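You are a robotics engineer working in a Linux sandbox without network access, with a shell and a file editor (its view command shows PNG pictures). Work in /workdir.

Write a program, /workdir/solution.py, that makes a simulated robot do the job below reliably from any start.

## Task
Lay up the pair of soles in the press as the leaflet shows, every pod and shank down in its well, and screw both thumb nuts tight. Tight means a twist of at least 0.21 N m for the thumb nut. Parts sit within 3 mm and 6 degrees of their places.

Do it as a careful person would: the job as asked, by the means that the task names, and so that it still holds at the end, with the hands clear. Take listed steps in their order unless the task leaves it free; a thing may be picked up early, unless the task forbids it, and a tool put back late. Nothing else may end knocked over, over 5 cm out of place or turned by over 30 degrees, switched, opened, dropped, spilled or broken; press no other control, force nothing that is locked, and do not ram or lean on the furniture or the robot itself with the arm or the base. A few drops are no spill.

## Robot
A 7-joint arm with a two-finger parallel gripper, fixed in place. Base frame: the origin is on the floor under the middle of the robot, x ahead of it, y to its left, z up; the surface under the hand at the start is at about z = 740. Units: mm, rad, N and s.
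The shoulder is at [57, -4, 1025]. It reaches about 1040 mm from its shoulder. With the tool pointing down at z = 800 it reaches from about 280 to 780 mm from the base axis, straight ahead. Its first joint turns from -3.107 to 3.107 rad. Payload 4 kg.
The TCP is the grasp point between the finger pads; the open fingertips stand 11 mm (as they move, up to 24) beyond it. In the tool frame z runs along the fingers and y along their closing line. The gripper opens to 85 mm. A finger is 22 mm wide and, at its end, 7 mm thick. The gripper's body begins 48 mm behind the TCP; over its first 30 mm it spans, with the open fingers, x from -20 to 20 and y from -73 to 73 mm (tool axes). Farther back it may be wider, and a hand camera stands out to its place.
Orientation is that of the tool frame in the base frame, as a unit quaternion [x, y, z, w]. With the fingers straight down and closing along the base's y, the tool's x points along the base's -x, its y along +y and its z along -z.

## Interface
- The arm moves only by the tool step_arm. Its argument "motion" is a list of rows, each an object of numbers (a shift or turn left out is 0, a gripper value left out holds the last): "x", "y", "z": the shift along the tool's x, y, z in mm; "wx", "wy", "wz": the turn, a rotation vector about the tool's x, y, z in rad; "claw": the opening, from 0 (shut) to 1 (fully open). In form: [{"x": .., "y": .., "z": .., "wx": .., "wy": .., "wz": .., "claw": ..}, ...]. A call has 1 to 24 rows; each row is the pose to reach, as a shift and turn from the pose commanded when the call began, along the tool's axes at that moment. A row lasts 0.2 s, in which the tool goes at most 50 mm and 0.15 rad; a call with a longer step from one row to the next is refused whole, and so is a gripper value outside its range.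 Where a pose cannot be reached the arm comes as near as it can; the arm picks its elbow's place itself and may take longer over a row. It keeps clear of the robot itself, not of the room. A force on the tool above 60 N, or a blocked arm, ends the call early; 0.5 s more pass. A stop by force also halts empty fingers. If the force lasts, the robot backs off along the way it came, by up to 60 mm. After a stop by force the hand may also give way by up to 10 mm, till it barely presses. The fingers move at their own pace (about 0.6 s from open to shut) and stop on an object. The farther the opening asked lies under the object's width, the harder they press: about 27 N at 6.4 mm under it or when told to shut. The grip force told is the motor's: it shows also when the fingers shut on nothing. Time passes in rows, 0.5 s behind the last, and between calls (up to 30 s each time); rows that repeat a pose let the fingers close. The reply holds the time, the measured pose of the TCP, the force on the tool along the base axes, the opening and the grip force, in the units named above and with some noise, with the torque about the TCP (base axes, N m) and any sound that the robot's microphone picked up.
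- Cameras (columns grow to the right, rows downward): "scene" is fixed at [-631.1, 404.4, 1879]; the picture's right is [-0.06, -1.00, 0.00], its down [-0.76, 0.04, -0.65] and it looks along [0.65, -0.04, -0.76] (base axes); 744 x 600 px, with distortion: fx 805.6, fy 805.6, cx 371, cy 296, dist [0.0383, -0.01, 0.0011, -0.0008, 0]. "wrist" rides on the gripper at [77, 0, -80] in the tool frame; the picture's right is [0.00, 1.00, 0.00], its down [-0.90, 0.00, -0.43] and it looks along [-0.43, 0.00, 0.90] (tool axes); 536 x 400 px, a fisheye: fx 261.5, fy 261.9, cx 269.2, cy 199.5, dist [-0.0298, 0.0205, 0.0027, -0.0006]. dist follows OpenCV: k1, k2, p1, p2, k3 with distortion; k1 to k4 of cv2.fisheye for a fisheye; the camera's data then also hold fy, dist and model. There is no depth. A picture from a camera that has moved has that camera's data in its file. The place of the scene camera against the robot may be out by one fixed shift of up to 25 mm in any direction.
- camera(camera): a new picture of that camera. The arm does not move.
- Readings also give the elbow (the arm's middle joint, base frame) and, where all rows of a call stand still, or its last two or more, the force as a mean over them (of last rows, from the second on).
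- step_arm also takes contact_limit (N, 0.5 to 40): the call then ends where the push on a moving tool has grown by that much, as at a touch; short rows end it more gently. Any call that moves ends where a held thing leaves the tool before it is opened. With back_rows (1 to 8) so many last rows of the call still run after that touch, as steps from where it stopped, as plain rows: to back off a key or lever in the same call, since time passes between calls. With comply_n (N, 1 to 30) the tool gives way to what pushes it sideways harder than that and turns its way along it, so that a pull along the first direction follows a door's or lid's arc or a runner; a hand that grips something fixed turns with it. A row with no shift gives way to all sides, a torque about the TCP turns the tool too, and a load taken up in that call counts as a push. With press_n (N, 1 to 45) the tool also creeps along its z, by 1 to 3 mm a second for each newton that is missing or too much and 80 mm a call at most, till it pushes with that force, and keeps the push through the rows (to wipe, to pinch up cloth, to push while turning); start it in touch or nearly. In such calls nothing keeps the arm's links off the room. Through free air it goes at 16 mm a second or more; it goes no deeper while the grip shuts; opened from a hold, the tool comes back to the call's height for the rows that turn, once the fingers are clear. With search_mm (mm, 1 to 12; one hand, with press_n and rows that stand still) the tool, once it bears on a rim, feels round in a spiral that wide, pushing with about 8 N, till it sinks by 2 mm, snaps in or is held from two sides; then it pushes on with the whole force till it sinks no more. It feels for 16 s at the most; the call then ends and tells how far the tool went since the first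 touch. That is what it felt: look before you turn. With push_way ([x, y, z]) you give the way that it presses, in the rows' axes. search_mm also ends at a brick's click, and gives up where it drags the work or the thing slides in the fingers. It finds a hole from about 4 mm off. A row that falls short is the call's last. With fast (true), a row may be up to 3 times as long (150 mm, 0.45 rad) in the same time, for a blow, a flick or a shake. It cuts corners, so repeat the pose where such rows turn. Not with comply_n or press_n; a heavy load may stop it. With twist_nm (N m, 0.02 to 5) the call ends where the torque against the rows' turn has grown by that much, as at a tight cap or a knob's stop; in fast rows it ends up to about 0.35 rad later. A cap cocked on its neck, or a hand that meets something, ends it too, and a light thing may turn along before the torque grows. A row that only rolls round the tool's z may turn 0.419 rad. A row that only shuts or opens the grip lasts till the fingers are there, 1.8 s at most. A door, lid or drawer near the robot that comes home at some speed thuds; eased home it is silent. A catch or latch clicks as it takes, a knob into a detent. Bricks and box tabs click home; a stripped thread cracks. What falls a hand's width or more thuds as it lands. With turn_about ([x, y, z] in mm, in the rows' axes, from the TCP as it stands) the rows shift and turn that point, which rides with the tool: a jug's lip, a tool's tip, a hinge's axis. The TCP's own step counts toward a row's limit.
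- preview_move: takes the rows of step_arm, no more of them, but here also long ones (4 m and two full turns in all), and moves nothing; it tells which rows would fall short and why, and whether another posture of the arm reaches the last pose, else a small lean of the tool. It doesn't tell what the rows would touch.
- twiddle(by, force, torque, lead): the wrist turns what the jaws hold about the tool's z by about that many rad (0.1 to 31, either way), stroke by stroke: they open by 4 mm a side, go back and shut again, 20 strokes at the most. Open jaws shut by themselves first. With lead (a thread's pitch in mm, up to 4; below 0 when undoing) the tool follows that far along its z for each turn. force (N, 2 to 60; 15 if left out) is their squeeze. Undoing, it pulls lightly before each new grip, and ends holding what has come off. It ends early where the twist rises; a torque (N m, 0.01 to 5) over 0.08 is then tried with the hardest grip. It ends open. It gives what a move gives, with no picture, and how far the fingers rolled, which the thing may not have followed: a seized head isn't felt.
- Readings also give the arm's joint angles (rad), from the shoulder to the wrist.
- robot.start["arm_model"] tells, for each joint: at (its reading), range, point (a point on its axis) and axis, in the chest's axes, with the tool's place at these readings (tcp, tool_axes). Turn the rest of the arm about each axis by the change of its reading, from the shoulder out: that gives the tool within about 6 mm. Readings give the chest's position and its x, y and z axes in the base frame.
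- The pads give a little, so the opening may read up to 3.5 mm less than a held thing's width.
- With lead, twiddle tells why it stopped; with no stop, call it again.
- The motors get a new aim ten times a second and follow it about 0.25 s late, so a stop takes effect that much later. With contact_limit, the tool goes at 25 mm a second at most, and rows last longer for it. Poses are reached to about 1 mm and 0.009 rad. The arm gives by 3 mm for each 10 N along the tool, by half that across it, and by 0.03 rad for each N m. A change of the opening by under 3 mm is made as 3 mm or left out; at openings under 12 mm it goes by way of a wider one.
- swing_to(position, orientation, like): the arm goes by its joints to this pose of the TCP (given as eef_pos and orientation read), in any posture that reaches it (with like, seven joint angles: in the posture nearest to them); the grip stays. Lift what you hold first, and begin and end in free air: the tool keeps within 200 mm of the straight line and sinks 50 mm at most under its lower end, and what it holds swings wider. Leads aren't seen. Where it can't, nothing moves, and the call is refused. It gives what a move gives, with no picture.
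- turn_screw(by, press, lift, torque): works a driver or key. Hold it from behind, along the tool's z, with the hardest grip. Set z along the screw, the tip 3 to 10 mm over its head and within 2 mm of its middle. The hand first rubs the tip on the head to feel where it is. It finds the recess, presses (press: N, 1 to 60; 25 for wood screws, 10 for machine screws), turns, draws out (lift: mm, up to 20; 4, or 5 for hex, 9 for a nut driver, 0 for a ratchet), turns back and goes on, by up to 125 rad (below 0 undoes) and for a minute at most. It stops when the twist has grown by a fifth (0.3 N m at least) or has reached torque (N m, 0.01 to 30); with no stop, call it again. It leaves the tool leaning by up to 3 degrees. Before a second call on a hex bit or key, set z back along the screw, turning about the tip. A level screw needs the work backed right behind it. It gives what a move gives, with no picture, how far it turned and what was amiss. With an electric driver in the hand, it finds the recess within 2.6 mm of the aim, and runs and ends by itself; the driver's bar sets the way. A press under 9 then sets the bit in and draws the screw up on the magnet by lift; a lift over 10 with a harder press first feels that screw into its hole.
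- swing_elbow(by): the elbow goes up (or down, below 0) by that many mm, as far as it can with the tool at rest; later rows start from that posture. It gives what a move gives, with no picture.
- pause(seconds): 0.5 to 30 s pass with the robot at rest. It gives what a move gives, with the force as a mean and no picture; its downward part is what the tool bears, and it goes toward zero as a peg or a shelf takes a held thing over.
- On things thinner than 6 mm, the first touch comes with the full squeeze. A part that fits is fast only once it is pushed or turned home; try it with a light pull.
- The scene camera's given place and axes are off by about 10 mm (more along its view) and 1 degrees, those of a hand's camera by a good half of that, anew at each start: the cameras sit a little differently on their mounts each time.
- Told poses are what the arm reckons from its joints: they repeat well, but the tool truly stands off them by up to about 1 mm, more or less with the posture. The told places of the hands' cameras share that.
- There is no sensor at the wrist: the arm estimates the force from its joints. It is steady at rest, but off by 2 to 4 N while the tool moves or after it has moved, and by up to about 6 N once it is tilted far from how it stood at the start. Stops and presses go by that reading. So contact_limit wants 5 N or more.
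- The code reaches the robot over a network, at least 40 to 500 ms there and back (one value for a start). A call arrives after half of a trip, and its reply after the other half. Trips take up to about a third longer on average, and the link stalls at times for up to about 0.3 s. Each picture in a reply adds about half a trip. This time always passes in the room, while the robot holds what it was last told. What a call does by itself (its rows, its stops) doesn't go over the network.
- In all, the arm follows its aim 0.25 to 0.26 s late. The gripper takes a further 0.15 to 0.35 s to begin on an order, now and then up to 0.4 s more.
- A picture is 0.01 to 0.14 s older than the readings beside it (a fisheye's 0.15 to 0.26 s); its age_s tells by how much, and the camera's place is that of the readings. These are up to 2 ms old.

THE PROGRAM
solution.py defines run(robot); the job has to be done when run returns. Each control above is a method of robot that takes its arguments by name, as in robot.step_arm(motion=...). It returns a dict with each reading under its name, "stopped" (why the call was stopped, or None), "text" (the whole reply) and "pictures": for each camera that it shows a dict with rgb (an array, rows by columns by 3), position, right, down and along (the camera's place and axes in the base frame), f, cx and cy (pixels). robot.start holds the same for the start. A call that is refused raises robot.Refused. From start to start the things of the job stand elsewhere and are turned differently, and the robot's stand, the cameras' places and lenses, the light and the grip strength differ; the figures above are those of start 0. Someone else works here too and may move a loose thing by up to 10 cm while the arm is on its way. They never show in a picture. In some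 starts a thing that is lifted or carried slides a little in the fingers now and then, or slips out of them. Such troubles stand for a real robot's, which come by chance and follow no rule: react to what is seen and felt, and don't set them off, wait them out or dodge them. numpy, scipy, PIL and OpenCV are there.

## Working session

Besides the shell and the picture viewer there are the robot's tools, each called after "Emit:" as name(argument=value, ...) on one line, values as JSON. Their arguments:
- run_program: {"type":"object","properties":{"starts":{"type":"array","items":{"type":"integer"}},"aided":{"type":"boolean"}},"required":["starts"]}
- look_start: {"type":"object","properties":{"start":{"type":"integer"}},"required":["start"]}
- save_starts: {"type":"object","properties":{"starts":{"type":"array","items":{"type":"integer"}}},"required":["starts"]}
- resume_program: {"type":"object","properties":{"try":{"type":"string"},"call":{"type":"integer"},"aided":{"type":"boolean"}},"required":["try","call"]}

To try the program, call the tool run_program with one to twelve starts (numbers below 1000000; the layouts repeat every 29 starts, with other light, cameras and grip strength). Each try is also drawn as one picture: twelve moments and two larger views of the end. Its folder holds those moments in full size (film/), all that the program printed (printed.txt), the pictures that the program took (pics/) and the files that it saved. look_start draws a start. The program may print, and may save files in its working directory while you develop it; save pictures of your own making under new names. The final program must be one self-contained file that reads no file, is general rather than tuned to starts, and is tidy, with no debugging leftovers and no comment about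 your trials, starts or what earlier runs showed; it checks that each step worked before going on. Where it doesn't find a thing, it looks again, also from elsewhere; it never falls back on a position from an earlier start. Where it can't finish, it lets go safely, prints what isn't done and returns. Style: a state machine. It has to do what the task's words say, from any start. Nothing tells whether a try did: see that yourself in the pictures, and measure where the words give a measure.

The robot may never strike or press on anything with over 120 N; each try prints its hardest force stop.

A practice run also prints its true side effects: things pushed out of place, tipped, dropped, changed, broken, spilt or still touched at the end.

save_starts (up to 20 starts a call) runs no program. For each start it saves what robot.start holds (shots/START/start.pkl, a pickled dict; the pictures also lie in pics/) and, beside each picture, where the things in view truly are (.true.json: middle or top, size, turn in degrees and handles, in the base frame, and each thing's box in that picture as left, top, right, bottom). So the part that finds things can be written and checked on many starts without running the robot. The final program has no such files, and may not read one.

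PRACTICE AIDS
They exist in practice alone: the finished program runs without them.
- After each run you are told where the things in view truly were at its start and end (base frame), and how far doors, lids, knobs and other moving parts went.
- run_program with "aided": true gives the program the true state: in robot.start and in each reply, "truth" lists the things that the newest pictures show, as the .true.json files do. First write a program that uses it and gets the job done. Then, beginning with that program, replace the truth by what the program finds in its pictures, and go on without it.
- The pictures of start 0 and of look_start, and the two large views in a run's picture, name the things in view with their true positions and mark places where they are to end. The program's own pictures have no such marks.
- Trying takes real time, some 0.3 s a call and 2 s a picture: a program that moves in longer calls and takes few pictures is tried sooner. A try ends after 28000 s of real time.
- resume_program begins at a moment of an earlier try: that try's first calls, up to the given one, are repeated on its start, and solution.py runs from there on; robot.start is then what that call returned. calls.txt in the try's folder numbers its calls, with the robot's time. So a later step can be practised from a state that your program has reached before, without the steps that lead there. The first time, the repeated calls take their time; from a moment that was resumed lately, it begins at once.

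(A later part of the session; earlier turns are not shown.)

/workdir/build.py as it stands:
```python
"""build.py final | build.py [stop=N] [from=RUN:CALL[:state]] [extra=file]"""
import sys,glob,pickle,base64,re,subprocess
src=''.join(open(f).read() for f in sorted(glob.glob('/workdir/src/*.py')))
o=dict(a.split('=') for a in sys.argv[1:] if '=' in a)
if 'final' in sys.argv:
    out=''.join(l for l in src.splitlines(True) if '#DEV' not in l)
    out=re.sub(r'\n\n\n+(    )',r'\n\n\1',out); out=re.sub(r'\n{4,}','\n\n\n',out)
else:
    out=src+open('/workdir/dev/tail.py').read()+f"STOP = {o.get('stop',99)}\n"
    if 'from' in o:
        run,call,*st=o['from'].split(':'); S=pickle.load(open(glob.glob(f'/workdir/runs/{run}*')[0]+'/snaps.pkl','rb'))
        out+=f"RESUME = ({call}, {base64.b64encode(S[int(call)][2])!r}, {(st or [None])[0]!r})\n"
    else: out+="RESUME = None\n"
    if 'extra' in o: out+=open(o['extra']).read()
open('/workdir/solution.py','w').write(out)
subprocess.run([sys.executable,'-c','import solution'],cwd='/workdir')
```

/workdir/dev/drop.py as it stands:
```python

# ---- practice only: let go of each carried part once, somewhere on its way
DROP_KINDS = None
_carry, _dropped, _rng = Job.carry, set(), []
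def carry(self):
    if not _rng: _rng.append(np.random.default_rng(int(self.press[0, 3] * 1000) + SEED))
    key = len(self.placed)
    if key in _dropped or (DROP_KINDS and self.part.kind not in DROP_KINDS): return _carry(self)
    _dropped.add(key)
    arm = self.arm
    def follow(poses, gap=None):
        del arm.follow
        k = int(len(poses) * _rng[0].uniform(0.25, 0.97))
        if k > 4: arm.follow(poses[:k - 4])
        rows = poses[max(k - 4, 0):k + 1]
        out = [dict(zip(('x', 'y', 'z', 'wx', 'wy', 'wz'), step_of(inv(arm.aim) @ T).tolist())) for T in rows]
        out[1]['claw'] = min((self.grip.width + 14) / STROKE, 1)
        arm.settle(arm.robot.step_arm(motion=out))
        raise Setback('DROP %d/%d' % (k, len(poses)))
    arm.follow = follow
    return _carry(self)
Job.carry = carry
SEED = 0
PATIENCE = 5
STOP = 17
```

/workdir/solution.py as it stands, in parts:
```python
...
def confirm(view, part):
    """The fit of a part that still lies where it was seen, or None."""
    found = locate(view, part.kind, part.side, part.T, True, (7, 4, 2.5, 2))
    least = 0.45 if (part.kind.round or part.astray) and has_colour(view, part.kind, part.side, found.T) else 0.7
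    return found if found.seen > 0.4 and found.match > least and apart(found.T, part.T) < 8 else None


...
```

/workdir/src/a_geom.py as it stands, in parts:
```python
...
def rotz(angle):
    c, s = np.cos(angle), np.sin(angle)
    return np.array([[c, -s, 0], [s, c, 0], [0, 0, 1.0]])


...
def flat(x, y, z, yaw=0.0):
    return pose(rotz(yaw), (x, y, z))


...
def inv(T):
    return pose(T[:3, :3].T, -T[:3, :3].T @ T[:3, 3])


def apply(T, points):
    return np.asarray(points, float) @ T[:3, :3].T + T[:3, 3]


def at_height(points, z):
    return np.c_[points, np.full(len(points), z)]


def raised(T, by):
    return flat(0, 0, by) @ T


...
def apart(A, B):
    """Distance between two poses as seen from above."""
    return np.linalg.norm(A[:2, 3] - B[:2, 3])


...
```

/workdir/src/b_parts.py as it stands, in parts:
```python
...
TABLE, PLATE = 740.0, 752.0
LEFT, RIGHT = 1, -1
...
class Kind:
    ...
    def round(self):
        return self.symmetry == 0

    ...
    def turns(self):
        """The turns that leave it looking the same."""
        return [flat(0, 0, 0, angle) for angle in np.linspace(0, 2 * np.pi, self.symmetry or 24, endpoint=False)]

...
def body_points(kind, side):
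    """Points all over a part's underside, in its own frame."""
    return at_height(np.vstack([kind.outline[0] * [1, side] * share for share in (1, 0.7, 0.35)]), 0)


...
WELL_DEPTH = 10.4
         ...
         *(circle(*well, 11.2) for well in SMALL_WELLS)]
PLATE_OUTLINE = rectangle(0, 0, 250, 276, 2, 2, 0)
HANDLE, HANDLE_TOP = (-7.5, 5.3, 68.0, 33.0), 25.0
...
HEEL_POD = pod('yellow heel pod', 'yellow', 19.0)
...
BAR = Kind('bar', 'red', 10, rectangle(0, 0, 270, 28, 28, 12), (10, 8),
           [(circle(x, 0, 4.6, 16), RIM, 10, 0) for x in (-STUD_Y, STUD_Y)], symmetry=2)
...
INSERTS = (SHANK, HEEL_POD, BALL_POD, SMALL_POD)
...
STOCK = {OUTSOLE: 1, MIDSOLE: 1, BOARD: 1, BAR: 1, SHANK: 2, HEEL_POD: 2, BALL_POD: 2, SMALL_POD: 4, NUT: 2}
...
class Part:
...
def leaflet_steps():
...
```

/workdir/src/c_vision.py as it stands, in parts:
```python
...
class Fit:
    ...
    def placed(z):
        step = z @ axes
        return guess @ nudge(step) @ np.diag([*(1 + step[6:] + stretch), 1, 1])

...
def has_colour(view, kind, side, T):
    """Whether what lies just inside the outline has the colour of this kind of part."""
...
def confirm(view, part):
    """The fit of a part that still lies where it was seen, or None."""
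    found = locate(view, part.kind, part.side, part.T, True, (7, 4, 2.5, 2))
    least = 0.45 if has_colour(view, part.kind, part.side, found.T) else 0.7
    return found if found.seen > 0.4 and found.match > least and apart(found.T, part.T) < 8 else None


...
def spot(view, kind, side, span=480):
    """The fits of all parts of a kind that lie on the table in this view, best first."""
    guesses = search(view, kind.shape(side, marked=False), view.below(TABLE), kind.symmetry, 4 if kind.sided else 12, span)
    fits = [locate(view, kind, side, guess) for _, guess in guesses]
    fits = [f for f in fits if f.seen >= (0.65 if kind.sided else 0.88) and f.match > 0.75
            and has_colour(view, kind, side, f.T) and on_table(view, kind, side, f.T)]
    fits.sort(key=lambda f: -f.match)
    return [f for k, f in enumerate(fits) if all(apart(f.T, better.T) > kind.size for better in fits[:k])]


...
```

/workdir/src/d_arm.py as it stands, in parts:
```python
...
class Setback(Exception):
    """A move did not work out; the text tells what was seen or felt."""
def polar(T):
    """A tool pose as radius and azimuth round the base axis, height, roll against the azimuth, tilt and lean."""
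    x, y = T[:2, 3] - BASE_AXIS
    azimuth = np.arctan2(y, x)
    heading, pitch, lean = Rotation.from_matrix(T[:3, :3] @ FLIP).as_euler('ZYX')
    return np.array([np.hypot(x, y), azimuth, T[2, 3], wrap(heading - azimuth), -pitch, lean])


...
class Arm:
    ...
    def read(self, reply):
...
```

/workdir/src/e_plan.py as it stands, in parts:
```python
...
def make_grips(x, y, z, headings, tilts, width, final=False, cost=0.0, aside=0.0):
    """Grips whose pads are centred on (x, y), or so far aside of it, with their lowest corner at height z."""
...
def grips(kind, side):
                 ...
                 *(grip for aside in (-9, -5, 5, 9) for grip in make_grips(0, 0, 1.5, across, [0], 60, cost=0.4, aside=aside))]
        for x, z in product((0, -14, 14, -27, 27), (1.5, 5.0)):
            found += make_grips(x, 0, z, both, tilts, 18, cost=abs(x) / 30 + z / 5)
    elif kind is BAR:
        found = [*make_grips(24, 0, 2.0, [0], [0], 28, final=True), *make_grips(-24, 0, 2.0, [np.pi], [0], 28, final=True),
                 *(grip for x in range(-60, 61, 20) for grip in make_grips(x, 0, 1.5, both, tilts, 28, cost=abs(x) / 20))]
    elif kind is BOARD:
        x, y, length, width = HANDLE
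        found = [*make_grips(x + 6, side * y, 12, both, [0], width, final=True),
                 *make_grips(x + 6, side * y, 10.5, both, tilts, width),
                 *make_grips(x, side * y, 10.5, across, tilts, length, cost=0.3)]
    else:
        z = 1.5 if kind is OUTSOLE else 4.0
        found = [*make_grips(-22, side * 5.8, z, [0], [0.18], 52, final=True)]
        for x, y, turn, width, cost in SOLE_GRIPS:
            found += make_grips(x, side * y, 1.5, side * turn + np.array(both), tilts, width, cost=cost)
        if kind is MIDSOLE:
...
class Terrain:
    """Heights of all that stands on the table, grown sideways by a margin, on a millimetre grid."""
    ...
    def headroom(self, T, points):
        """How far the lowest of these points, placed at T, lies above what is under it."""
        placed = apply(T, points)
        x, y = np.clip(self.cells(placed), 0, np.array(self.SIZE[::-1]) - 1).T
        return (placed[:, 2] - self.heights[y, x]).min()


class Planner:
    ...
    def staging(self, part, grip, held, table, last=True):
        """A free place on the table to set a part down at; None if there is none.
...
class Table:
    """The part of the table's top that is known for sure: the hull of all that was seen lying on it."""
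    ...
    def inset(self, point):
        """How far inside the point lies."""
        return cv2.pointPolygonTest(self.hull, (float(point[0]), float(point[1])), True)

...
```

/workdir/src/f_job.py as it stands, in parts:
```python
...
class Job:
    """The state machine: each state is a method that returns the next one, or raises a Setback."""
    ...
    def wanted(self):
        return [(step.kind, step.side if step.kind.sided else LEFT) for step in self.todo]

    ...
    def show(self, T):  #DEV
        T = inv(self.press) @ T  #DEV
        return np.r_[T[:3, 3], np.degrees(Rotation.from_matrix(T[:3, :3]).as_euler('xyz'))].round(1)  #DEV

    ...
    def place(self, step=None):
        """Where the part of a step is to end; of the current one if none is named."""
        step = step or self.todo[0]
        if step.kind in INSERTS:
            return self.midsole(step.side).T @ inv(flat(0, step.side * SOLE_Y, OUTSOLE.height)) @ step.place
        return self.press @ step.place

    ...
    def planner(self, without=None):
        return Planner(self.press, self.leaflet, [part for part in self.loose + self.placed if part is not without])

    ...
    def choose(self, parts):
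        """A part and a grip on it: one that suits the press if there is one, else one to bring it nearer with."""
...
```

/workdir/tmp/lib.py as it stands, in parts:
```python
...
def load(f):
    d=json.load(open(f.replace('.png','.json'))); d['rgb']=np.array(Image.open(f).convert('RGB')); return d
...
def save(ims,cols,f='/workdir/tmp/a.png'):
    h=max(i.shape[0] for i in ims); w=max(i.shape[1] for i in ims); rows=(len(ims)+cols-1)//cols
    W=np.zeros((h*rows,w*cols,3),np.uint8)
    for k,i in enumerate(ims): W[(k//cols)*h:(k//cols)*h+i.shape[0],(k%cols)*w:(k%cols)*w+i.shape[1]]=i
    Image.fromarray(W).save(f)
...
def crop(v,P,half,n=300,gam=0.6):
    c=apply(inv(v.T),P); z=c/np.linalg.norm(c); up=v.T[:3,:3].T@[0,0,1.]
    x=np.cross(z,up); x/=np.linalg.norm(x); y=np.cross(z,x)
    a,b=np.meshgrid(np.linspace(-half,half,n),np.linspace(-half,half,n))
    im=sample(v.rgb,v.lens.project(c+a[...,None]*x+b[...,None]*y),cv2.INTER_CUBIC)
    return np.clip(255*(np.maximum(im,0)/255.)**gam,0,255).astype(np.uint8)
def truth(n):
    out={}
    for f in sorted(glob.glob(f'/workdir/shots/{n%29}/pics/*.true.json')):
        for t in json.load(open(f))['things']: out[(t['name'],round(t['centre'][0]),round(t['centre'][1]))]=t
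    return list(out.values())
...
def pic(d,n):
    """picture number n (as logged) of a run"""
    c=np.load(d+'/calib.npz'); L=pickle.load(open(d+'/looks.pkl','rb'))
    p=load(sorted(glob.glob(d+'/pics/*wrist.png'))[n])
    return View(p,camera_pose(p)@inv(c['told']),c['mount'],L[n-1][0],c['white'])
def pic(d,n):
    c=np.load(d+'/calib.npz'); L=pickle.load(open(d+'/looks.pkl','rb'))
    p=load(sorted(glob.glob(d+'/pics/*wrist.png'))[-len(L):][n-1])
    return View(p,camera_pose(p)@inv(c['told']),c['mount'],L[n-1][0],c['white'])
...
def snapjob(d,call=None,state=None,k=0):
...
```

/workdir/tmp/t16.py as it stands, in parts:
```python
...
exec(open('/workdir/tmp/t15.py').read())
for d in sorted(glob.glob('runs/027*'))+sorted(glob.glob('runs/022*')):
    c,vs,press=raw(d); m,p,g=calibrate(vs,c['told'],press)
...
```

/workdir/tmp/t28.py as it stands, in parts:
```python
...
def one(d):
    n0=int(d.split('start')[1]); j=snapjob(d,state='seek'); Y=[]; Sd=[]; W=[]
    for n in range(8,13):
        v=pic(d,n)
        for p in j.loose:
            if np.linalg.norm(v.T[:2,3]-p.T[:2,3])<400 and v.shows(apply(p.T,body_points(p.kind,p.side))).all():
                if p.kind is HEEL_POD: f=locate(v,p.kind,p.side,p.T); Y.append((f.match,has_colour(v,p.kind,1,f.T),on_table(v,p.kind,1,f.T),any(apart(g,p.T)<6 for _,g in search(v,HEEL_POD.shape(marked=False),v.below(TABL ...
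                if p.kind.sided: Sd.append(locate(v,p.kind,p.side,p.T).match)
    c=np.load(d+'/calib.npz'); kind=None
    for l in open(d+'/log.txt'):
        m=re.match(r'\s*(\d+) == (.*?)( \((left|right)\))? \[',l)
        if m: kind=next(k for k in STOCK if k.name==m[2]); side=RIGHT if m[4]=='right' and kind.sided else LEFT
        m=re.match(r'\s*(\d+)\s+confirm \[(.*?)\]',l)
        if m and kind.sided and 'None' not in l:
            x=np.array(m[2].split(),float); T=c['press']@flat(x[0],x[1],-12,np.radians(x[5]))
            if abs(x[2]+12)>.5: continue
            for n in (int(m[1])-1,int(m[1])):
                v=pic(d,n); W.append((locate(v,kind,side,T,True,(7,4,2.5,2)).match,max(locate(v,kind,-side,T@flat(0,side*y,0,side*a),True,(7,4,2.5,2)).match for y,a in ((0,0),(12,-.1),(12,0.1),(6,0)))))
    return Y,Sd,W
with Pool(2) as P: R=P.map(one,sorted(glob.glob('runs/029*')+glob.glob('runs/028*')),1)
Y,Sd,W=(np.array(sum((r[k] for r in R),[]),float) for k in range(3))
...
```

```bash
cd /workdir && python - <<'E'
from dev.ed import *
sub('src/c_vision.py',"    least = 0.45 if has_colour(view, part.kind, part.side, found.T) else 0.7\n",
"    least = 0.45 if (part.kind.round or part.astray) and has_colour(view, part.kind, part.side, found.T) else 0.7\n",
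"""    fits = [f for f in fits if f.seen >= (0.65 if kind.sided else 0.88) and f.match > 0.75
""","""    seen, match = (0.65, 0.84) if kind.sided else (0.88, 0.75)
    fits = [f for f in fits if f.seen >= seen and f.match > match
""")
E
cat > tmp/t29.py <<'E'
exec(open('/workdir/tmp/lib.py').read())
seen=pickle.load(open('tmp/layouts.pkl','rb'))
seen[23]=('runs/029_start52',None); seen[24]=('runs/029_start53',None)
out={}
for k,(d,c) in sorted(seen.items()):
    j=snapjob(d,state='seek'); ts=truth(k)
    j.loose=[p for p in j.loose if not(p.kind.sided and not any(np.hypot(*(np.array(t['centre'][:2])-p.T[:2,3]))<9 for t in ts))]
    for t in ts:
        T=flat(*t['centre'][:2],TABLE)
        if 'heel' in t['name'] and not any(apart(p.T,T)<8 for p in j.loose): j.loose.append(Part(HEEL_POD,LEFT,T))
    for p in j.loose:
        if p.kind is BAR:
            fs=spot(pic(d,9),BAR,LEFT)
            if fs: p.T=fs[0].T
    out[k]=dict(press=j.press,leaflet=j.leaflet,loose=[(p.kind.name,p.side,p.T) for p in j.loose])
    if len(j.loose)!=19: print(k,len(j.loose))
    if k<3: print([(t['name'],t['size'],apply(inv(j.press),t['centre']).round(1).tolist()) for t in ts if not any(w in t['name'] for w in ('pod','sole','shank','board'))])
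pickle.dump(out,open('tmp/layouts2.pkl','wb'))
E
python tmp/t29.py
```

```text
[]
[]
[]
```

```bash
cd /workdir && sed -i 's/rectangle(0, 0, 250, 276, 2, 2, 0)/rectangle(0, 0, 247, 270, 2, 2, 0)/' src/b_parts.py && cat > tmp/sim.py <<'E'
exec(open('/workdir/tmp/lib.py').read())
from multiprocessing import Pool
cv2.setNumThreads(1)
def log(*a): pass
L=pickle.load(open('tmp/layouts2.pkl','rb')); KN={k.name:k for k in STOCK}
def mkjob(k):
    j=Job.__new__(Job); j.press,j.leaflet=L[k]['press'],L[k]['leaflet']; j.loose=[Part(KN[n],s,T) for n,s,T in L[k]['loose']]
    j.placed=[]; j.todo=leaflet_steps(); j.setbacks=[]
    j.table=Table(np.vstack([apply(j.press, at_height(PLATE_OUTLINE[0], 0)),*(apply(p.T, body_points(p.kind, p.side)) for p in j.loose)]))
    return j
def fetch(j):
    """returns (part, hops, goal cost) or raises"""
    for hop in range(5):
        parts=[p for p in j.loose if (p.kind,p.side)==j.wanted()[0]]
        part,grip=j.choose(parts); held=inv(grip.T)
        j.loose.remove(part); pl=j.planner()
        if grip.final:
            seated=raised(j.place(),WELL_DEPTH-2 if part.kind in INSERTS else 1)
            cost=min(pl.cost(seated@t@grip.T,grip.width+7,rise=30) for t in part.kind.turns())
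            if cost==np.inf: j.loose.append(part); raise Setback('goal')
            part.T=j.place(); j.placed.append(part); j.todo.pop(0)
            return part,hop,cost
        part.T=next((s for s in (pl.staging(part,grip,held,j.table,last) for last in (True,False)) if s is not None),part.T); j.loose.append(part)
    raise Setback('hops')
def shove(j,part,rng,clear=3):
    others=[p for p in j.loose+j.placed if p is not part]; t=Terrain(j.press,j.leaflet,others,clear); body=body_points(part.kind,part.side)
    for _ in range(200):
        T=flat(*rng.uniform(40,100)*rotz(rng.uniform(0,7))[:2,0],0)@part.T@flat(0,0,0,rng.normal(0,0.05))
        if t.headroom(T,body)>-0.5 and all(j.table.inset(q)>-15 for q in apply(T,body[::5])): part.T=T; return True
    return False
def one(a):
    k,seed=a; j=mkjob(k); rng=np.random.default_rng(seed*100+k); out=[]; t0=time.time()
    while j.todo:
        step=j.todo[0]
        if seed:
            try: p,_=j.choose([p for p in j.loose if (p.kind,p.side)==j.wanted()[0]]); shove(j,p,rng)
            except Setback: pass
        try:
            _,hop,cost=fetch(j)
            if hop>1 or cost>1.6: out.append(f'{step}:{hop}/{cost:.1f}')
        except Setback as e:
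            p=[p for p in j.loose if (p.kind,p.side)==j.wanted()[0]][0]
            out.append(f'FAIL {step} {e} {j.show(p.T)[[0,1,5]]} r={polar(p.T)[0]:.0f}')
            pickle.dump((k,len(j.todo),[(q.kind.name,q.side,q.T) for q in j.loose],[(q.kind.name,q.side,q.T) for q in j.placed]),open(f'tmp/fails/{k}_{seed}_{len(j.todo)}.pkl','wb'))
            j.loose.remove(p); p.T=j.place(); j.placed.append(p); j.todo.pop(0)
    if out: print(k,seed,'; '.join(out),flush=True)
if __name__=='__main__':
    os.makedirs('tmp/fails',exist_ok=True)
    with Pool(2) as P: P.map(one,[(k,int(s)) for s in sys.argv[1:] for k in range(29)],1)
E
time OMP_NUM_THREADS=1 OPENBLAS_NUM_THREADS=1 python tmp/sim.py 0
```

```text
1 0 press board (left):1/2.3
2 0 press board (left):1/2.4; press board (right):1/2.4
3 0 press board (right):1/2.4
4 0 press board (right):0/2.3
6 0 press board (left):0/2.1
7 0 press board (left):1/1.9
8 0 press board (left):1/2.3
9 0 press board (left):1/2.4; press board (right):1/2.4
10 0 press board (left):0/2.2; press board (right):1/2.4
11 0 press board (left):1/1.7
14 0 press board (right):1/2.4
13 0 press board (right):0/2.4
15 0 press board (left):1/2.2; press board (right):1/2.4
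17 0 press board (left):1/2.2
19 0 press board (left):1/2.2; press board (right):0/2.4
20 0 press board (right):1/2.4
22 0 press board (right):0/2.4
25 0 press board (left):0/1.7; press board (right):0/2.4
26 0 press board (left):1/2.4
27 0 press board (right):1/2.4
real	1m51.622s
user	3m31.747s
sys	0m8.666s
```

```bash
cd /workdir && python - <<'E'
from dev.ed import *
sub('src/e_plan.py',"make_grips(x + 6, side * y, 12, both, [0], width, final=True)","make_grips(x + 6, side * y, 12, [0], [0], width, final=True)")
E
time OMP_NUM_THREADS=1 OPENBLAS_NUM_THREADS=1 python tmp/sim.py 0 1
```

```text
11 1 FAIL bar the hand cannot get at it [-143.8  -68.7   92.4] r=408
real	4m50.157s
user	9m5.661s
sys	0m23.683s
```

```bash
cd /workdir && sed -i 's/^DROP_KINDS = None/DROP_KINDS = (BOARD, BAR, NUT)/; s/^STOP = 17/STOP = 99/; s/^PATIENCE = 5/PATIENCE = 6/' dev/drop.py && python build.py extra=dev/drop.py
```

```text
(no output)
```

Emit:
run_program(starts=[55,52,9,14,22,2], aided=true)

```text
start 55: the program ran to its end; ended at 1295 s after 477 calls; force stops 0; side effects: none; picture: runs/030_start55/film.png
truly, at the start (base frame, mm): left outsole middle [274.0, 495.0, 744.0], turned 139.0 degrees; left midsole middle [673.0, 164.0, 748.0], turned -39.0 degrees; left press board middle [130.0, 717.0, 752.0], turned 169.0 degrees; yellow heel pod middle [150.0, 397.0, 745.0], turned 142.0 degrees; red ball pod middle [79.0, 548.0, 745.0], turned -133.0 degrees; green small pod middle [125.0, 464.0, 745.0], turned 120.0 degrees; green small pod middle [212.0, 302.0, 745.0], turned 28.0 degrees; white arch shank middle [61.0, 465.0, 745.0], turned 61.0 degrees; right outsole middle [575.0, 222.0, 744.0], turned -48.0 degrees; right midsole middle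 [231.0, 599.0, 748.0], turned -46.0 degrees; right press board middle [762.0, -6.0, 752.0], turned -172.0 degrees; yellow heel pod middle [471.0, 40.0, 745.0], turned -58.0 degrees; red ball pod middle [639.0, -136.0, 745.0], turned 14.0 degrees; green small pod middle [438.0, 150.0, 745.0], turned 50.0 degrees; green small pod middle [500.0, -12.0, 745.0], turned -112.0 degrees; white arch shank middle [592.0, -24.0, 745.0], turned -137.0 degrees
truly, at the end (base frame, mm): left outsole middle [390.0, 392.0, 756.0], turned -45.0 degrees; left midsole middle [391.0, 391.0, 768.0], turned -46.0 degrees; left press board middle [392.0, 392.0, 789.0], turned -45.0 degrees; right outsole middle [469.0, 315.0, 756.0], turned -45.0 degrees; right midsole middle [470.0, 315.0, 768.0], turned -45.0 degrees; right press board middle [469.0, 315.0, 789.0], turned -45.0 degrees; red clamp bar middle [425.0, 348.0, 807.0], turned -45.0 degrees; thumb nut middle [341.0, 431.0, 819.0], turned 115.0 degrees; thumb nut middle [509.0, 263.0, 819.0], turned -44.0 degrees; leaflet middle [737.0, 476.0, 873.0], turned -49.0 degrees
Done: the soles are laid up and both nuts are tight.

start 52: the program ran to its end; ended at 1495 s after 553 calls; force stops 0; side effects: none; picture: runs/030_start52/film.png
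truly, at the start (base frame, mm): left outsole middle [566.0, 301.0, 744.0], turned -95.0 degrees; left midsole middle [581.0, -216.0, 748.0], turned -92.0 degrees; left press board middle [610.0, 526.0, 752.0], turned -89.0 degrees; yellow heel pod middle [363.0, 450.0, 745.0], turned -34.0 degrees; red ball pod middle [440.0, 543.0, 745.0], turned -116.0 degrees; green small pod middle [493.0, 634.0, 745.0], turned 173.0 degrees; green small pod middle [402.0, 384.0, 745.0], turned -119.0 degrees; white arch shank middle [417.0, 158.0, 745.0], turned 172.0 degrees; right outsole middle [531.0, -109.0, 744.0], turned -96.0 degrees; right midsole middle [541.0, 414.0, 748.0], turned -86.0 degrees; right press board middle [669.0, -355.0, 752.0], turned -75.0 degrees; yellow heel pod middle [479.0, -303.0, 745.0], turned 7.0 degrees; red ball pod middle [331.0, -197.0, 745.0], turned 86.0 degrees; green small pod middle [382.0, -119.0, 745.0], turned -134.0 degrees; green small pod middle [507.0, -429.0, 745.0], turned -138.0 degrees; white arch shank middle [395.0, -285.0, 745.0], turned 155.0 degrees
truly, at the end (base frame, mm): left outsole middle [555.0, 151.0, 756.0], turned -90.0 degrees; left midsole middle [555.0, 151.0, 768.0], turned -90.0 degrees; left press board middle [555.0, 151.0, 789.0], turned -90.0 degrees; right outsole middle [555.0, 41.0, 756.0], turned -90.0 degrees; right midsole middle [554.0, 41.0, 768.0], turned -90.0 degrees; right press board middle [554.0, 41.0, 789.0], turned -90.0 degrees; red clamp bar middle [546.0, 96.0, 807.0], turned 90.0 degrees; thumb nut middle [546.0, -24.0, 819.0], turned 67.0 degrees; thumb nut middle [546.0, 214.0, 819.0], turned 64.0 degrees; leaflet middle [829.0, 189.0, 873.0], turned -90.0 degrees
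Done: the soles are laid up and both nuts are tight.

start 9: the program ran to its end; ended at 1450 s after 527 calls; force stops 0; side effects: none; picture: runs/030_start9/film.png
truly, at the start (base frame, mm): left outsole middle [388.0, 615.0, 744.0], turned 139.0 degrees; left midsole middle [720.0, 217.0, 748.0], turned -43.0 degrees; left press board middle [154.0, 790.0, 752.0], turned -161.0 degrees; yellow heel pod middle [168.0, 564.0, 745.0], turned -78.0 degrees; red ball pod middle [277.0, 506.0, 745.0], turned 19.0 degrees; green small pod middle [102.0, 639.0, 745.0], turned -92.0 degrees; green small pod middle [211.0, 462.0, 745.0], turned -82.0 degrees; white arch shank middle [82.0, 543.0, 745.0], turned 62.0 degrees; right outsole middle [655.0, 294.0, 744.0], turned -43.0 degrees; right midsole middle [306.0, 687.0, 748.0], turned -40.0 degrees; right press board middle [957.0, 209.0, 752.0], turned 103.0 degrees; yellow heel pod middle [508.0, 94.0, 745.0], turned -158.0 degrees; red ball pod middle [770.0, -29.0, 745.0], turned -47.0 degrees; green small pod middle [479.0, 250.0, 745.0], turned 43.0 degrees; green small pod middle [658.0, 47.0, 745.0], turned -79.0 degrees; white arch shank middle [730.0, 33.0, 745.0], turned -113.0 degrees
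truly, at the end (base frame, mm): left outsole middle [463.0, 463.0, 756.0], turned -45.0 degrees; left midsole middle [463.0, 462.0, 768.0], turned -45.0 degrees; left press board middle [463.0, 463.0, 789.0], turned -45.0 degrees; right outsole middle [539.0, 385.0, 756.0], turned -44.0 degrees; right midsole middle [541.0, 384.0, 768.0], turned -45.0 degrees; right press board middle [541.0, 385.0, 789.0], turned -45.0 degrees; red clamp bar middle [496.0, 419.0, 807.0], turned -45.0 degrees; thumb nut middle [411.0, 502.0, 819.0], turned -146.0 degrees; thumb nut middle [580.0, 334.0, 819.0], turned -76.0 degrees; leaflet middle [772.0, 580.0, 873.0], turned -39.0 degrees
Done: the soles are laid up and both nuts are tight.

start 14: the program ran to its end; ended at 1431 s after 557 calls; force stops 0; side effects: none; picture: runs/030_start14/film.png
truly, at the start (base frame, mm): left outsole middle [621.0, 246.0, 744.0], turned -90.0 degrees; left midsole middle [714.0, -269.0, 748.0], turned -88.0 degrees; left press board middle [708.0, 560.0, 752.0], turned -86.0 degrees; yellow heel pod middle [481.0, 463.0, 745.0], turned 104.0 degrees; red ball pod middle [463.0, 519.0, 745.0], turned -60.0 degrees; green small pod middle [465.0, 363.0, 745.0], turned 16.0 degrees; green small pod middle [422.0, 282.0, 745.0], turned -95.0 degrees; white arch shank middle [551.0, 461.0, 745.0], turned -61.0 degrees; right outsole middle [682.0, -168.0, 744.0], turned -88.0 degrees; right midsole middle [644.0, 376.0, 748.0], turned -91.0 degrees; right press board middle [765.0, -458.0, 752.0], turned 65.0 degrees; yellow heel pod middle [493.0, -104.0, 745.0], turned 98.0 degrees; red ball pod middle [423.0, -141.0, 745.0], turned -8.0 degrees; green small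 pod middle [522.0, -225.0, 745.0], turned 36.0 degrees; green small pod middle [458.0, -420.0, 745.0], turned 23.0 degrees; white arch shank middle [459.0, -218.0, 745.0], turned -127.0 degrees
truly, at the end (base frame, mm): left outsole middle [654.0, 100.0, 756.0], turned -90.0 degrees; left midsole middle [654.0, 101.0, 768.0], turned -90.0 degrees; left press board middle [654.0, 101.0, 789.0], turned -90.0 degrees; right outsole middle [654.0, -10.0, 756.0], turned -90.0 degrees; right midsole middle [654.0, -10.0, 768.0], turned -90.0 degrees; right press board middle [654.0, -10.0, 789.0], turned -90.0 degrees; red clamp bar middle [646.0, 46.0, 807.0], turned -90.0 degrees; thumb nut middle [646.0, 164.0, 819.0], turned 118.0 degrees; thumb nut middle [646.0, -74.0, 819.0], turned -100.0 degrees; leaflet middle [952.0, 135.0, 873.0], turned -86.0 degrees
Done: the soles are laid up and both nuts are tight.

start 22: the program ran to its end; ended at 1915 s after 701 calls; force stops 0; side effects: sole nut left on the floor; picture: runs/030_start22/film.png
truly, at the start (base frame, mm): left outsole middle [511.0, 244.0, 744.0], turned 86.0 degrees; left midsole middle [592.0, -263.0, 748.0], turned -87.0 degrees; left press board middle [578.0, 496.0, 752.0], turned -93.0 degrees; yellow heel pod middle [351.0, 233.0, 745.0], turned 168.0 degrees; red ball pod middle [503.0, 574.0, 745.0], turned 93.0 degrees; green small pod middle [380.0, 491.0, 745.0], turned 167.0 degrees; green small pod middle [350.0, 580.0, 745.0], turned 81.0 degrees; white arch shank middle [395.0, 394.0, 745.0], turned -19.0 degrees; right outsole middle [528.0, -159.0, 744.0], turned -92.0 degrees; right midsole middle [559.0, 361.0, 748.0], turned -90.0 degrees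; right press board middle [572.0, -445.0, 752.0], turned 8.0 degrees; yellow heel pod middle [369.0, -331.0, 745.0], turned -171.0 degrees; red ball pod middle [345.0, -420.0, 745.0], turned 25.0 degrees; green small pod middle [341.0, -276.0, 745.0], turned -94.0 degrees; green small pod middle [434.0, -325.0, 745.0], turned -37.0 degrees; white arch shank middle [423.0, -438.0, 745.0], turned 140.0 degrees
truly, at the end (base frame, mm): left outsole middle [504.0, 101.0, 756.0], turned -90.0 degrees; left midsole middle [504.0, 101.0, 768.0], turned -90.0 degrees; left press board middle [504.0, 101.0, 789.0], turned -90.0 degrees; right outsole middle [504.0, -9.0, 756.0], turned -90.0 degrees; right midsole middle [505.0, -9.0, 768.0], turned -90.0 degrees; right press board middle [505.0, -11.0, 789.0], turned -90.0 degrees; red clamp bar middle [496.0, 45.0, 807.0], turned 90.0 degrees; thumb nut middle [496.0, 164.0, 820.0], turned 83.0 degrees
Stopped, as the part is not to be seen. Not done: thumb nut (right), tightening the nuts.

start 2: the program ran to its end; ended at 1514 s after 522 calls; force stops 0; side effects: none; picture: runs/030_start2/film.png
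truly, at the start (base frame, mm): left outsole middle [325.0, 533.0, 744.0], turned -43.0 degrees; left midsole middle [727.0, 184.0, 748.0], turned -45.0 degrees; left press board middle [136.0, 748.0, 752.0], turned 112.0 degrees; yellow heel pod middle [160.0, 422.0, 745.0], turned -75.0 degrees; red ball pod middle [101.0, 461.0, 745.0], turned -56.0 degrees; green small pod middle [23.0, 542.0, 745.0], turned 157.0 degrees; green small pod middle [41.0, 599.0, 745.0], turned -3.0 degrees; white arch shank middle [114.0, 538.0, 745.0], turned 136.0 degrees; right outsole middle [616.0, 247.0, 744.0], turned -47.0 degrees; right midsole middle [237.0, 637.0, 748.0], turned 127.0 degrees; right press board middle [880.0, 126.0, 752.0], turned 100.0 degrees; yellow heel pod middle [500.0, 91.0, 745.0], turned -79.0 degrees; red ball pod middle [757.0, -82.0, 745.0], turned 104.0 degrees; green small pod middle [492.0, 171.0, 745.0], turned -12.0 degrees; green small pod middle [610.0, -56.0, 745.0], turned 58.0 degrees; white arch shank middle [534.0, 42.0, 745.0], turned -53.0 degrees
truly, at the end (base frame, mm): left outsole middle [428.0, 428.0, 756.0], turned -45.0 degrees; left midsole middle [427.0, 428.0, 768.0], turned -45.0 degrees; left press board middle [427.0, 428.0, 789.0], turned -45.0 degrees; right outsole middle [505.0, 350.0, 756.0], turned -45.0 degrees; right midsole middle [505.0, 350.0, 768.0], turned -45.0 degrees; right press board middle [504.0, 350.0, 789.0], turned -45.0 degrees; red clamp bar middle [461.0, 382.0, 807.0], turned -45.0 degrees; thumb nut middle [376.0, 467.0, 820.0], turned 97.0 degrees; thumb nut middle [544.0, 299.0, 819.0], turned -4.0 degrees; leaflet middle [625.0, 574.0, 873.0], turned -44.0 degrees
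Stopped, as a nut does not come tight. Not done: tightening the nuts.
```

```bash
cd /workdir; awk '/== thumb nut \(left/{f=1} f' runs/030_start2/log.txt | grep -v "off by\|in hand\|goal cost\|shut\|missed\|set down\|stage with" | cut -c1-190 | head -70; echo; awk '/== thumb nut \(right/{f=1} f' runs/030_start22/log.txt | cut -c1-190 | head -14
```

```text
129 == thumb nut (left) [-205.7  172.8  -12.     0.     0.   -44.8] r 391.44
131    confirm [-205.9  172.2  -12.     0.     0.   -44.8] ([-206.3, 172.1, -12.0, 0.0, 0.0, -44.8], 0.96)
132 !! setback in carry DROP 11/16
132    lost at [-55.7 139.2  80.6   0.1   0.2  18.4] 43.6
133    new thumb nut [-97.3 157.7 -12.    0.    0.  -44.8] 1. 1
133 == thumb nut (left) [-97.3 157.7 -12.    0.    0.  -44.8] r 487.16
135    confirm [-97.3 157.7 -12.    0.    0.  -44.8] ([-97.5, 158.1, -12.0, 0.0, 0.0, -44.8], 0.72)
137    seat 17.1 [-0.08  0.13 17.1  -0.01 -0.07  0.3 ] [-0.5 -3.1  3.1]
137    stopped: stopped in row 2: it sank and bears again, or is held from two sides; the commanded pose is now the measured one force [ 0.5 -2.5  3.9] z 849.0
137    felt round [-1.45 -1.14  7.1   0.04 -0.23 -0.62]
137    twiddle 12 0.06 12.01 5 None 44.
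137    twiddle 12 0.06 12.01 5 None 44.
137    twiddle 10.16 0.06 10.16 4 None 44.
138    lies [-0.58 -0.15 -1.18  0.  ] 1. 0.83
138 == thumb nut (right) [-119.2 -392.2  -12.     0.     0.   -44.8] r 597.31
140    confirm [-119.2 -391.8  -12.     0.     0.   -44.8] ([-119.2, -391.9, -12.0, 0.0, 0.0, -44.8], 0.99)
141 !! setback in carry DROP 15/19
141    lost at [ -12.5 -149.9   86.2   -0.3   -0.2  -17.9] 43.2
142    new thumb nut [   2.6 -231.2  -12.     0.     0.   -44.8] 1. 1
142 == thumb nut (right) [   2.6 -231.2  -12.     0.     0.   -44.8] r 613.18
144    confirm [   3.3 -232.7  -12.     0.     0.   -44.8] ([4.5, -233.3, -12.0, 0.0, 0.0, -44.8], 0.62)
146    seat 17.17 [-0.31  0.15 17.17  0.05  0.22  0.18] [-0.1  0.6  3.2]
146    stopped: stopped in row 2: it sank and bears again, or is held from two sides; the commanded pose is now the measured one force [-1.7 -1.3  4.7] z 842.3
146    felt round [ 4.07 -0.9  -0.33  0.41 -0.23 -0.4 ]
146    twiddle 12 0.06 12.01 5 None 44.8
146    twiddle 12 0.06 12.01 5 None 26.8
146    twiddle 10.16 0.06 10.16 4 None 26.4
147    lies [-0.99  0.56 -5.07  0.  ] 1. 0.92
147 !! setback in check the part does not show in its place
150    astray at ([-7.0, -118.4, 56.0, 7.3, -1.1, -45.9], 0.9) ([-8.1, -119.2, 55.3, 0.0, 0.0, -44.9], 0.87)
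152    lies [ 0.49  0.05 -4.42  0.  ] 1. 0.94
153    twiddle 8 0.06 3.32 2 None 17.2
154    twiddle 8 0.06 7.99 4 None 44.4
154 !! setback in tighten a nut does not come tight
155    twiddle 8 0.06 7.99 4 None 44.8
155 !! setback in tighten a nut does not come tight
156    twiddle 8 0.06 3.32 2 None 17.6
157    twiddle 8 0.06 6.46 3 None 17.2
158    twiddle 8 0.06 7.99 4 None 44.4
158 !! setback in tighten a nut does not come tight
```

```bash
cd /workdir && for s in 55 52 9 14 22; do echo "--- $s"; grep "setback\|astray\|not found\|lost at\|twiddle\|felt round" runs/030_start$s/log.txt | awk '/DROP/{f=1} f' | cut -c1-150 | sed 's/!! setback in//; s/  */ /g' | grep -v twiddle; grep twiddle runs/030_start$s/log.txt | awk '{printf "%s/%s ", $5,$6}'; echo; done
```

```text
--- 55
 89 carry DROP 26/41
 89 lost at [-161.7 165.9 29.5 -0.1 -0.1 52.5] 47.3
 98 carry DROP 35/37
 98 lost at [ 0.3 -55.3 48.1 0.1 0.1 -0.1] 47.3
101 astray at ([-64.4, -50.0, 29.6, -0.5, 3.1, -7.0], 0.8) ([-64.4, -50.0, 29.6, -0.5, 3.1, -7.0], 0.8)
112 carry DROP 13/21
112 lost at [-32.7 -11.7 93.8 0.1 -0.3 89.5] 41.6
115 astray at ([-79.5, -31.7, 33.2, 0.0, 0.0, 90.0], 0.95) ([-79.6, -31.7, 33.2, 0.0, 0.0, 90.0], 0.95)
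126 carry DROP 8/22
126 lost at [-119.7 372.4 16.6 0.4 -0.4 47.9] 43.9
135 carry DROP 6/16
135 lost at [ -93.2 -251.9 14.2 0. -0.1 -37.2] 43.7
12.01/5 12.01/5 10.16/5 12.01/5 12.01/5 10.16/4 3.51/4 3.54/5 3.53/5 0.3/2 
--- 52
101 carry DROP 13/27
101 lost at [-167.6 228. 14.4 -0. -0.1 13.1] 47.2
114 carry DROP 28/32
114 lost at [-32.7 -55. 47.1 -0.1 0.2 0.3] 47.2
117 astray at ([-121.3, -86.2, 18.6, 3.1, -13.8, -8.0], 0.78) ([-121.2, -86.3, 18.4, 3.0, -14.0, -7.8], 0.78)
128 carry DROP 5/21
128 lost at [-195.5 11.5 19.6 0.1 -0.2 98.9] 42.5
132 carry stopped in row 7: the held thing left the tool; the commanded pose is now the measured one
132 lost at [-184.4 12.5 29. -0.3 -0.2 97.7] 18.
135 astray at ([-204.8, 11.2, -12.0, 0.0, 0.0, 98.5], 1.0) ([-204.8, 11.2, -12.0, 0.0, 0.0, 98.5], 1.0)
139 felt round [-0.86 1.56 -0.04 -0.2 0.57 0.05]
143 carry DROP 14/18
143 lost at [-18.6 94.7 86. -0. 0.1 26.6] 43.9
146 astray at ([-47.3, 40.9, 41.7, 12.7, -51.6, -0.6], 0.9) ([-47.3, 40.9, 41.7, 12.8, -51.5, -0.8], 0.9)
153 felt round [-0.07 -0.39 7.05 0.09 -1.32 0.04]
161 carry DROP 11/31
161 lost at [-90.1 300.6 19.3 -0.1 0.1 47. ] 43.6
12.01/5 12.01/5 10.16/5 12.01/5 12.01/5 10.16/5 3.26/5 3.89/4 0.02/2 0.04/2 
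--- 9
109 carry DROP 18/25
109 lost at [-109.4 80.9 48.1 0.1 -0.1 -3.6] 47.3
112 astray at ([-139.6, 161.5, -3.5, -13.0, -1.7, -19.0], 0.97) ([-139.6, 161.5, -3.5, -13.1, -1.7, -19.0], 0.97)
127 carry DROP 9/30
127 lost at [-133.3 -262.5 17.7 0.1 -0. 75.2] 47.3
136 carry DROP 8/21
136 lost at [-143. -18.6 49.6 0.1 0.1 93.2] 42.3
145 carry DROP 6/16
145 lost at [-154.8 136.3 13.5 0. 0. 15.2] 43.7
154 carry DROP 11/17
154 lost at [ -53.2 -172.3 73.4 -0.1 0.1 -19.5] 44.
12.01/5 12.01/5 10.16/4 12.01/5 12.01/5 10.16/4 3.37/4 3.81/5 0./2 0.14/2 
--- 14
113 carry DROP 22/26
113 lost at [-32. 54.8 47.6 0.2 0.2 0.3] 47.3
116 astray at ([-133.6, 88.8, 15.6, -4.0, -14.3, 9.8], 0.75) ([-133.6, 88.8, 15.6, -4.0, -14.3, 9.8], 0.75)
131 carry DROP 35/40
131 lost at [-61.1 -57.3 48.4 -0. 0.2 -1.1] 47.3
134 astray at ([-134.5, -82.9, 13.6, 8.3, -13.3, -20.9], 0.77) ([-134.5, -82.9, 13.6, 8.4, -13.3, -20.9], 0.77)
145 carry DROP 8/20
145 lost at [-111.7 26.6 48.9 0.1 0.1 91.2] 42.5
154 carry DROP 8/17
154 lost at [-99.3 211.9 32.6 0.1 -0.1 23.5] 43.2
159 felt round [-1.42 -1.02 6.24 -0.1 -0.35 -0.08]
163 carry DROP 10/19
163 lost at [ -63.1 -261.1 41.8 -0.1 -0. -21.9] 43.9
12.01/5 12.01/5 10.16/4 12.01/5 12.01/5 10.16/4 3.33/4 3.46/4 3.54/4 0.02/2 
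--- 22
 95 carry DROP 20/30
 95 lost at [-159. 133.1 48. -0.1 -0.1 12.5] 47.3
104 carry DROP 27/31
104 lost at [ 0. -54.8 62.6 0.1 0.1 -0. ] 47.3
107 astray at ([5.2, -56.2, 28.3, 2.8, -2.3, -1.3], 0.94) ([5.2, -56.2, 28.3, 2.8, -2.2, -1.3], 0.94)
118 carry DROP 18/44
118 lost at [-163.3 -58.4 66.1 0.4 0.1 -179.8] 42.3
121 astray at ([-169.5, -94.0, 10.4, 6.5, -2.0, 168.1], 0.57) ([-171.7, -103.0, 13.6, 18.2, -2.9, 171.8], 0.57)
123 pick the part is not under the hand
126 astray at ([-169.8, -97.2, 4.0, 7.5, 0.9, 169.7], 0.61) ([-169.7, -97.0, 3.8, 6.5, 1.0, 169.6], 0.6)
127 pick the part is not under the hand
130 astray at ([-168.7, -96.3, -4.7, -0.2, 4.8, 169.8], 1.0) ([-168.7, -96.4, -4.6, 0.2, 4.8, 169.8], 1.0)
141 carry DROP 4/15
141 lost at [-154.2 119.2 9.1 0. -0.1 28.9] 43.1
145 carry stopped in row 13: the held thing left the tool; the commanded pose is now the measured one
145 lost at [-19.5 121.3 86.7 -0.2 0.2 16.1] 23.2
148 not found
164 carry stopped in row 9: the held thing left the tool; the commanded pose is now the measured one
164 lost at [-105.1 -243.2 -2.4 -0.2 0.1 -34.7] 22.7
167 astray at ([-160.5, -273.0, -12.0, 0.0, 0.0, -0.1], 1.0) ([-160.5, -273.0, -12.0, 0.0, 0.0, 3.5], 1.0)
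172 seek the part is not to be seen
175 not found
188 seek the part is not to be seen
191 not found
204 seek the part is not to be seen
207 not found
220 seek the part is not to be seen
223 not found
236 seek the part is not to be seen
239 not found
252 seek the part is not to be seen
12.01/5 12.01/5 10.16/9 
```

```bash
cd /workdir && cat > tmp/t30.py <<'E'
exec(open('/workdir/tmp/lib.py').read())
d='runs/030_start2'; c=np.load(d+'/calib.npz'); ims=[]
for n,p in ((140,(-119,-392,-4)),(135,(-97.3,157.7,-4)),(143,(3.3,-232.7,-4)),(144,(3.3,-232.7,-4)),(145,(3.3,-232.7,-4)),(146,(-7.8,-119.3,95)),(148,(-7.8,-119.3,66)),(149,(-7.8,-119.3,66)),(150,(-7.8,-119.3,66)),(153,(-7.8,-119.3,66)),(154,(-7.8,119.3,66)),(158,(-7.8,119.3,66))):
    ims.append(crop(pic(d,n),apply(c['press'],p),32,330,0.5))
save(ims,4)
E
python tmp/t30.py
```

```text
(no output)
```

View /workdir/tmp/a.png

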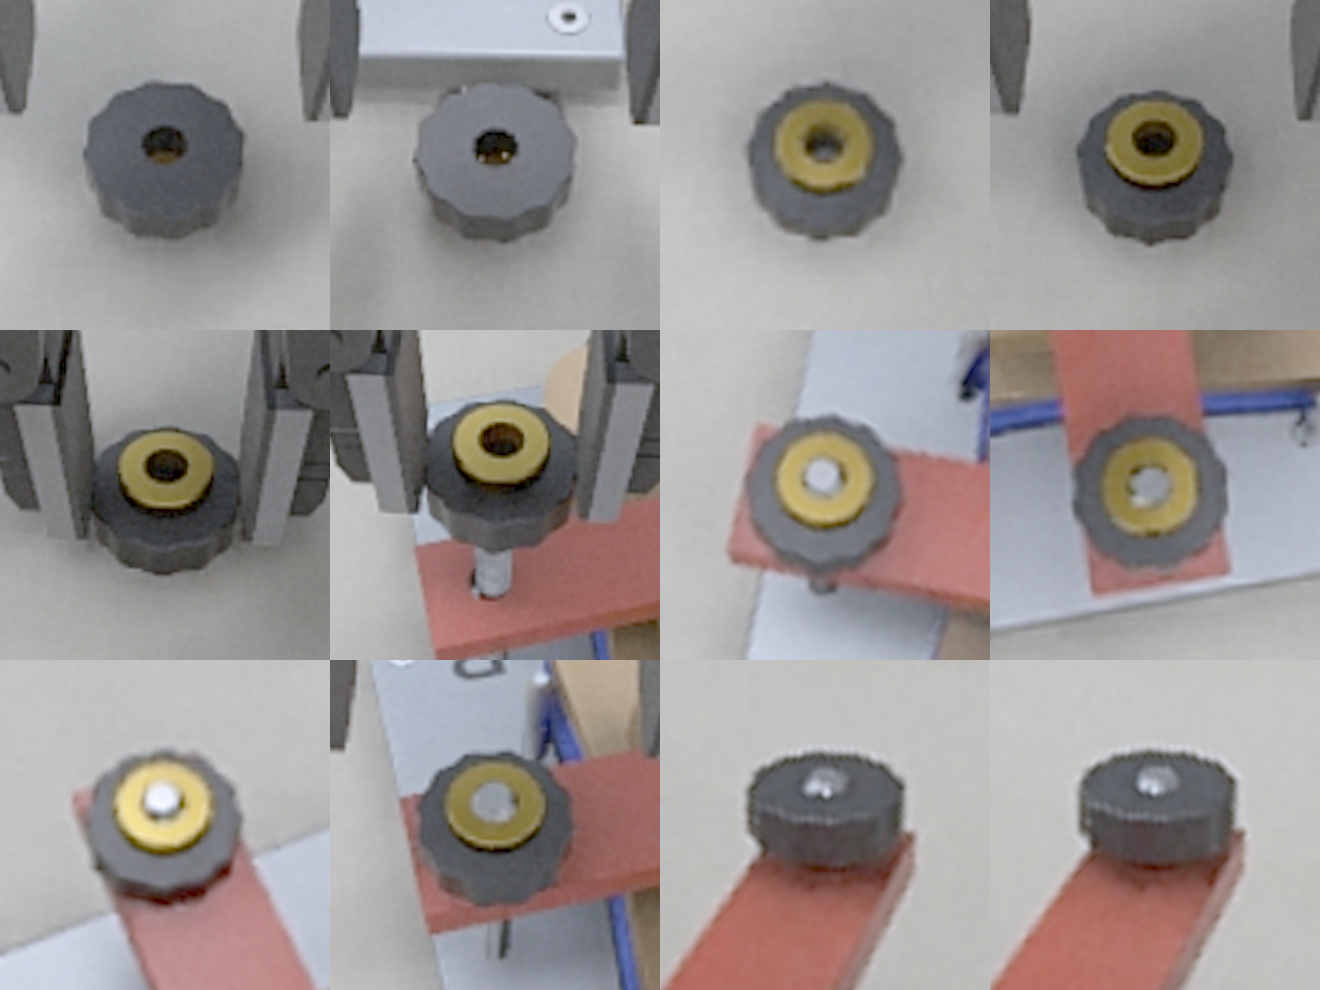

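```bash
cd /workdir && cat > tmp/t31.py <<'E'
exec(open('/workdir/tmp/lib.py').read())
import re
ims=[]
for d in sorted(glob.glob('runs/027*')+glob.glob('runs/028*')+glob.glob('runs/029*')):
    c=np.load(d+'/calib.npz'); kind=None; dropped=False
    for l in open(d+'/log.txt'):
        m=re.match(r'\s*(\d+) == (.*?)( \((left|right)\))? \[',l)
        if m: kind=next(k for k in STOCK if k.name==m[2])
        if 'lost at' in l: dropped=True
        if 'seat ' in l: dropped=False
        m=re.match(r'\s*(\d+)\s+confirm \[(.*?)\]',l)
        if m and dropped and 'None' not in l and kind in INSERTS:
            x=np.array(m[2].split(),float)
            if abs(x[3])+abs(x[4])>5: continue
            im=crop(pic(d,int(m[1])),apply(c['press'],x[:3]+[0,0,8]),kind.size*1.15,110,0.9).copy(); cv2.putText(im,d[7]+':'+d[14:]+':'+m[1],(0,10),0,0.35,(0,0,0)); ims.append(im); dropped=False
print(len(ims)); save(ims,14)
E
python tmp/t31.py
```

```text
23
```

View /workdir/tmp/a.png

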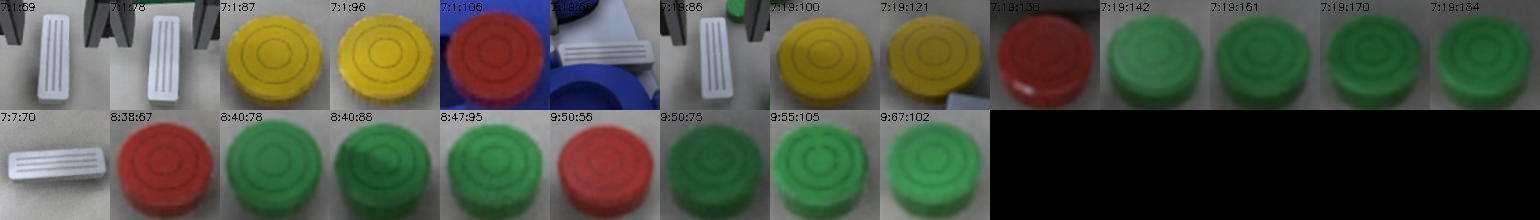

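```bash
cd /workdir && python - <<'E'
import glob,re
import numpy as np
for d in sorted(glob.glob('runs/02[2-9]*')+glob.glob('runs/030*')):
    try: L=open(d+'/log.txt').read().splitlines()
    except: continue
    for i,l in enumerate(L):
        m=re.match(r'\s*(\d+) == (.*?) \[(.*?)\]',l)
        if m:
            x=np.array(m[3].split(),float)
            if np.cos(np.radians(x[3]))*np.cos(np.radians(x[4]))<0.65: print(d[5:],l[:90],'|',L[i-1][4:60],'|',[re.sub(' +',' ',q)[4:60] for q in L[i+1:i+4]])
E
```

```text
030_start52 146 == thumb nut (left) [-47.3  40.9  41.7  12.7 -51.6  -0.6] r 467.45 |    stage with [ 0.07  0.57 -0.08] 29.7 True | ['confirm [-47.2 40.8 41.7 12.7 -51.5 -0.6] ([-47.2, 40.5,', 'shut 29.9 26.4 moved [-0.14 -0.01 0. ] 0.74 0.88 [0.48 3', 'set down at [-179.4 29.7 -12. 0. 0. 9.4]']
```

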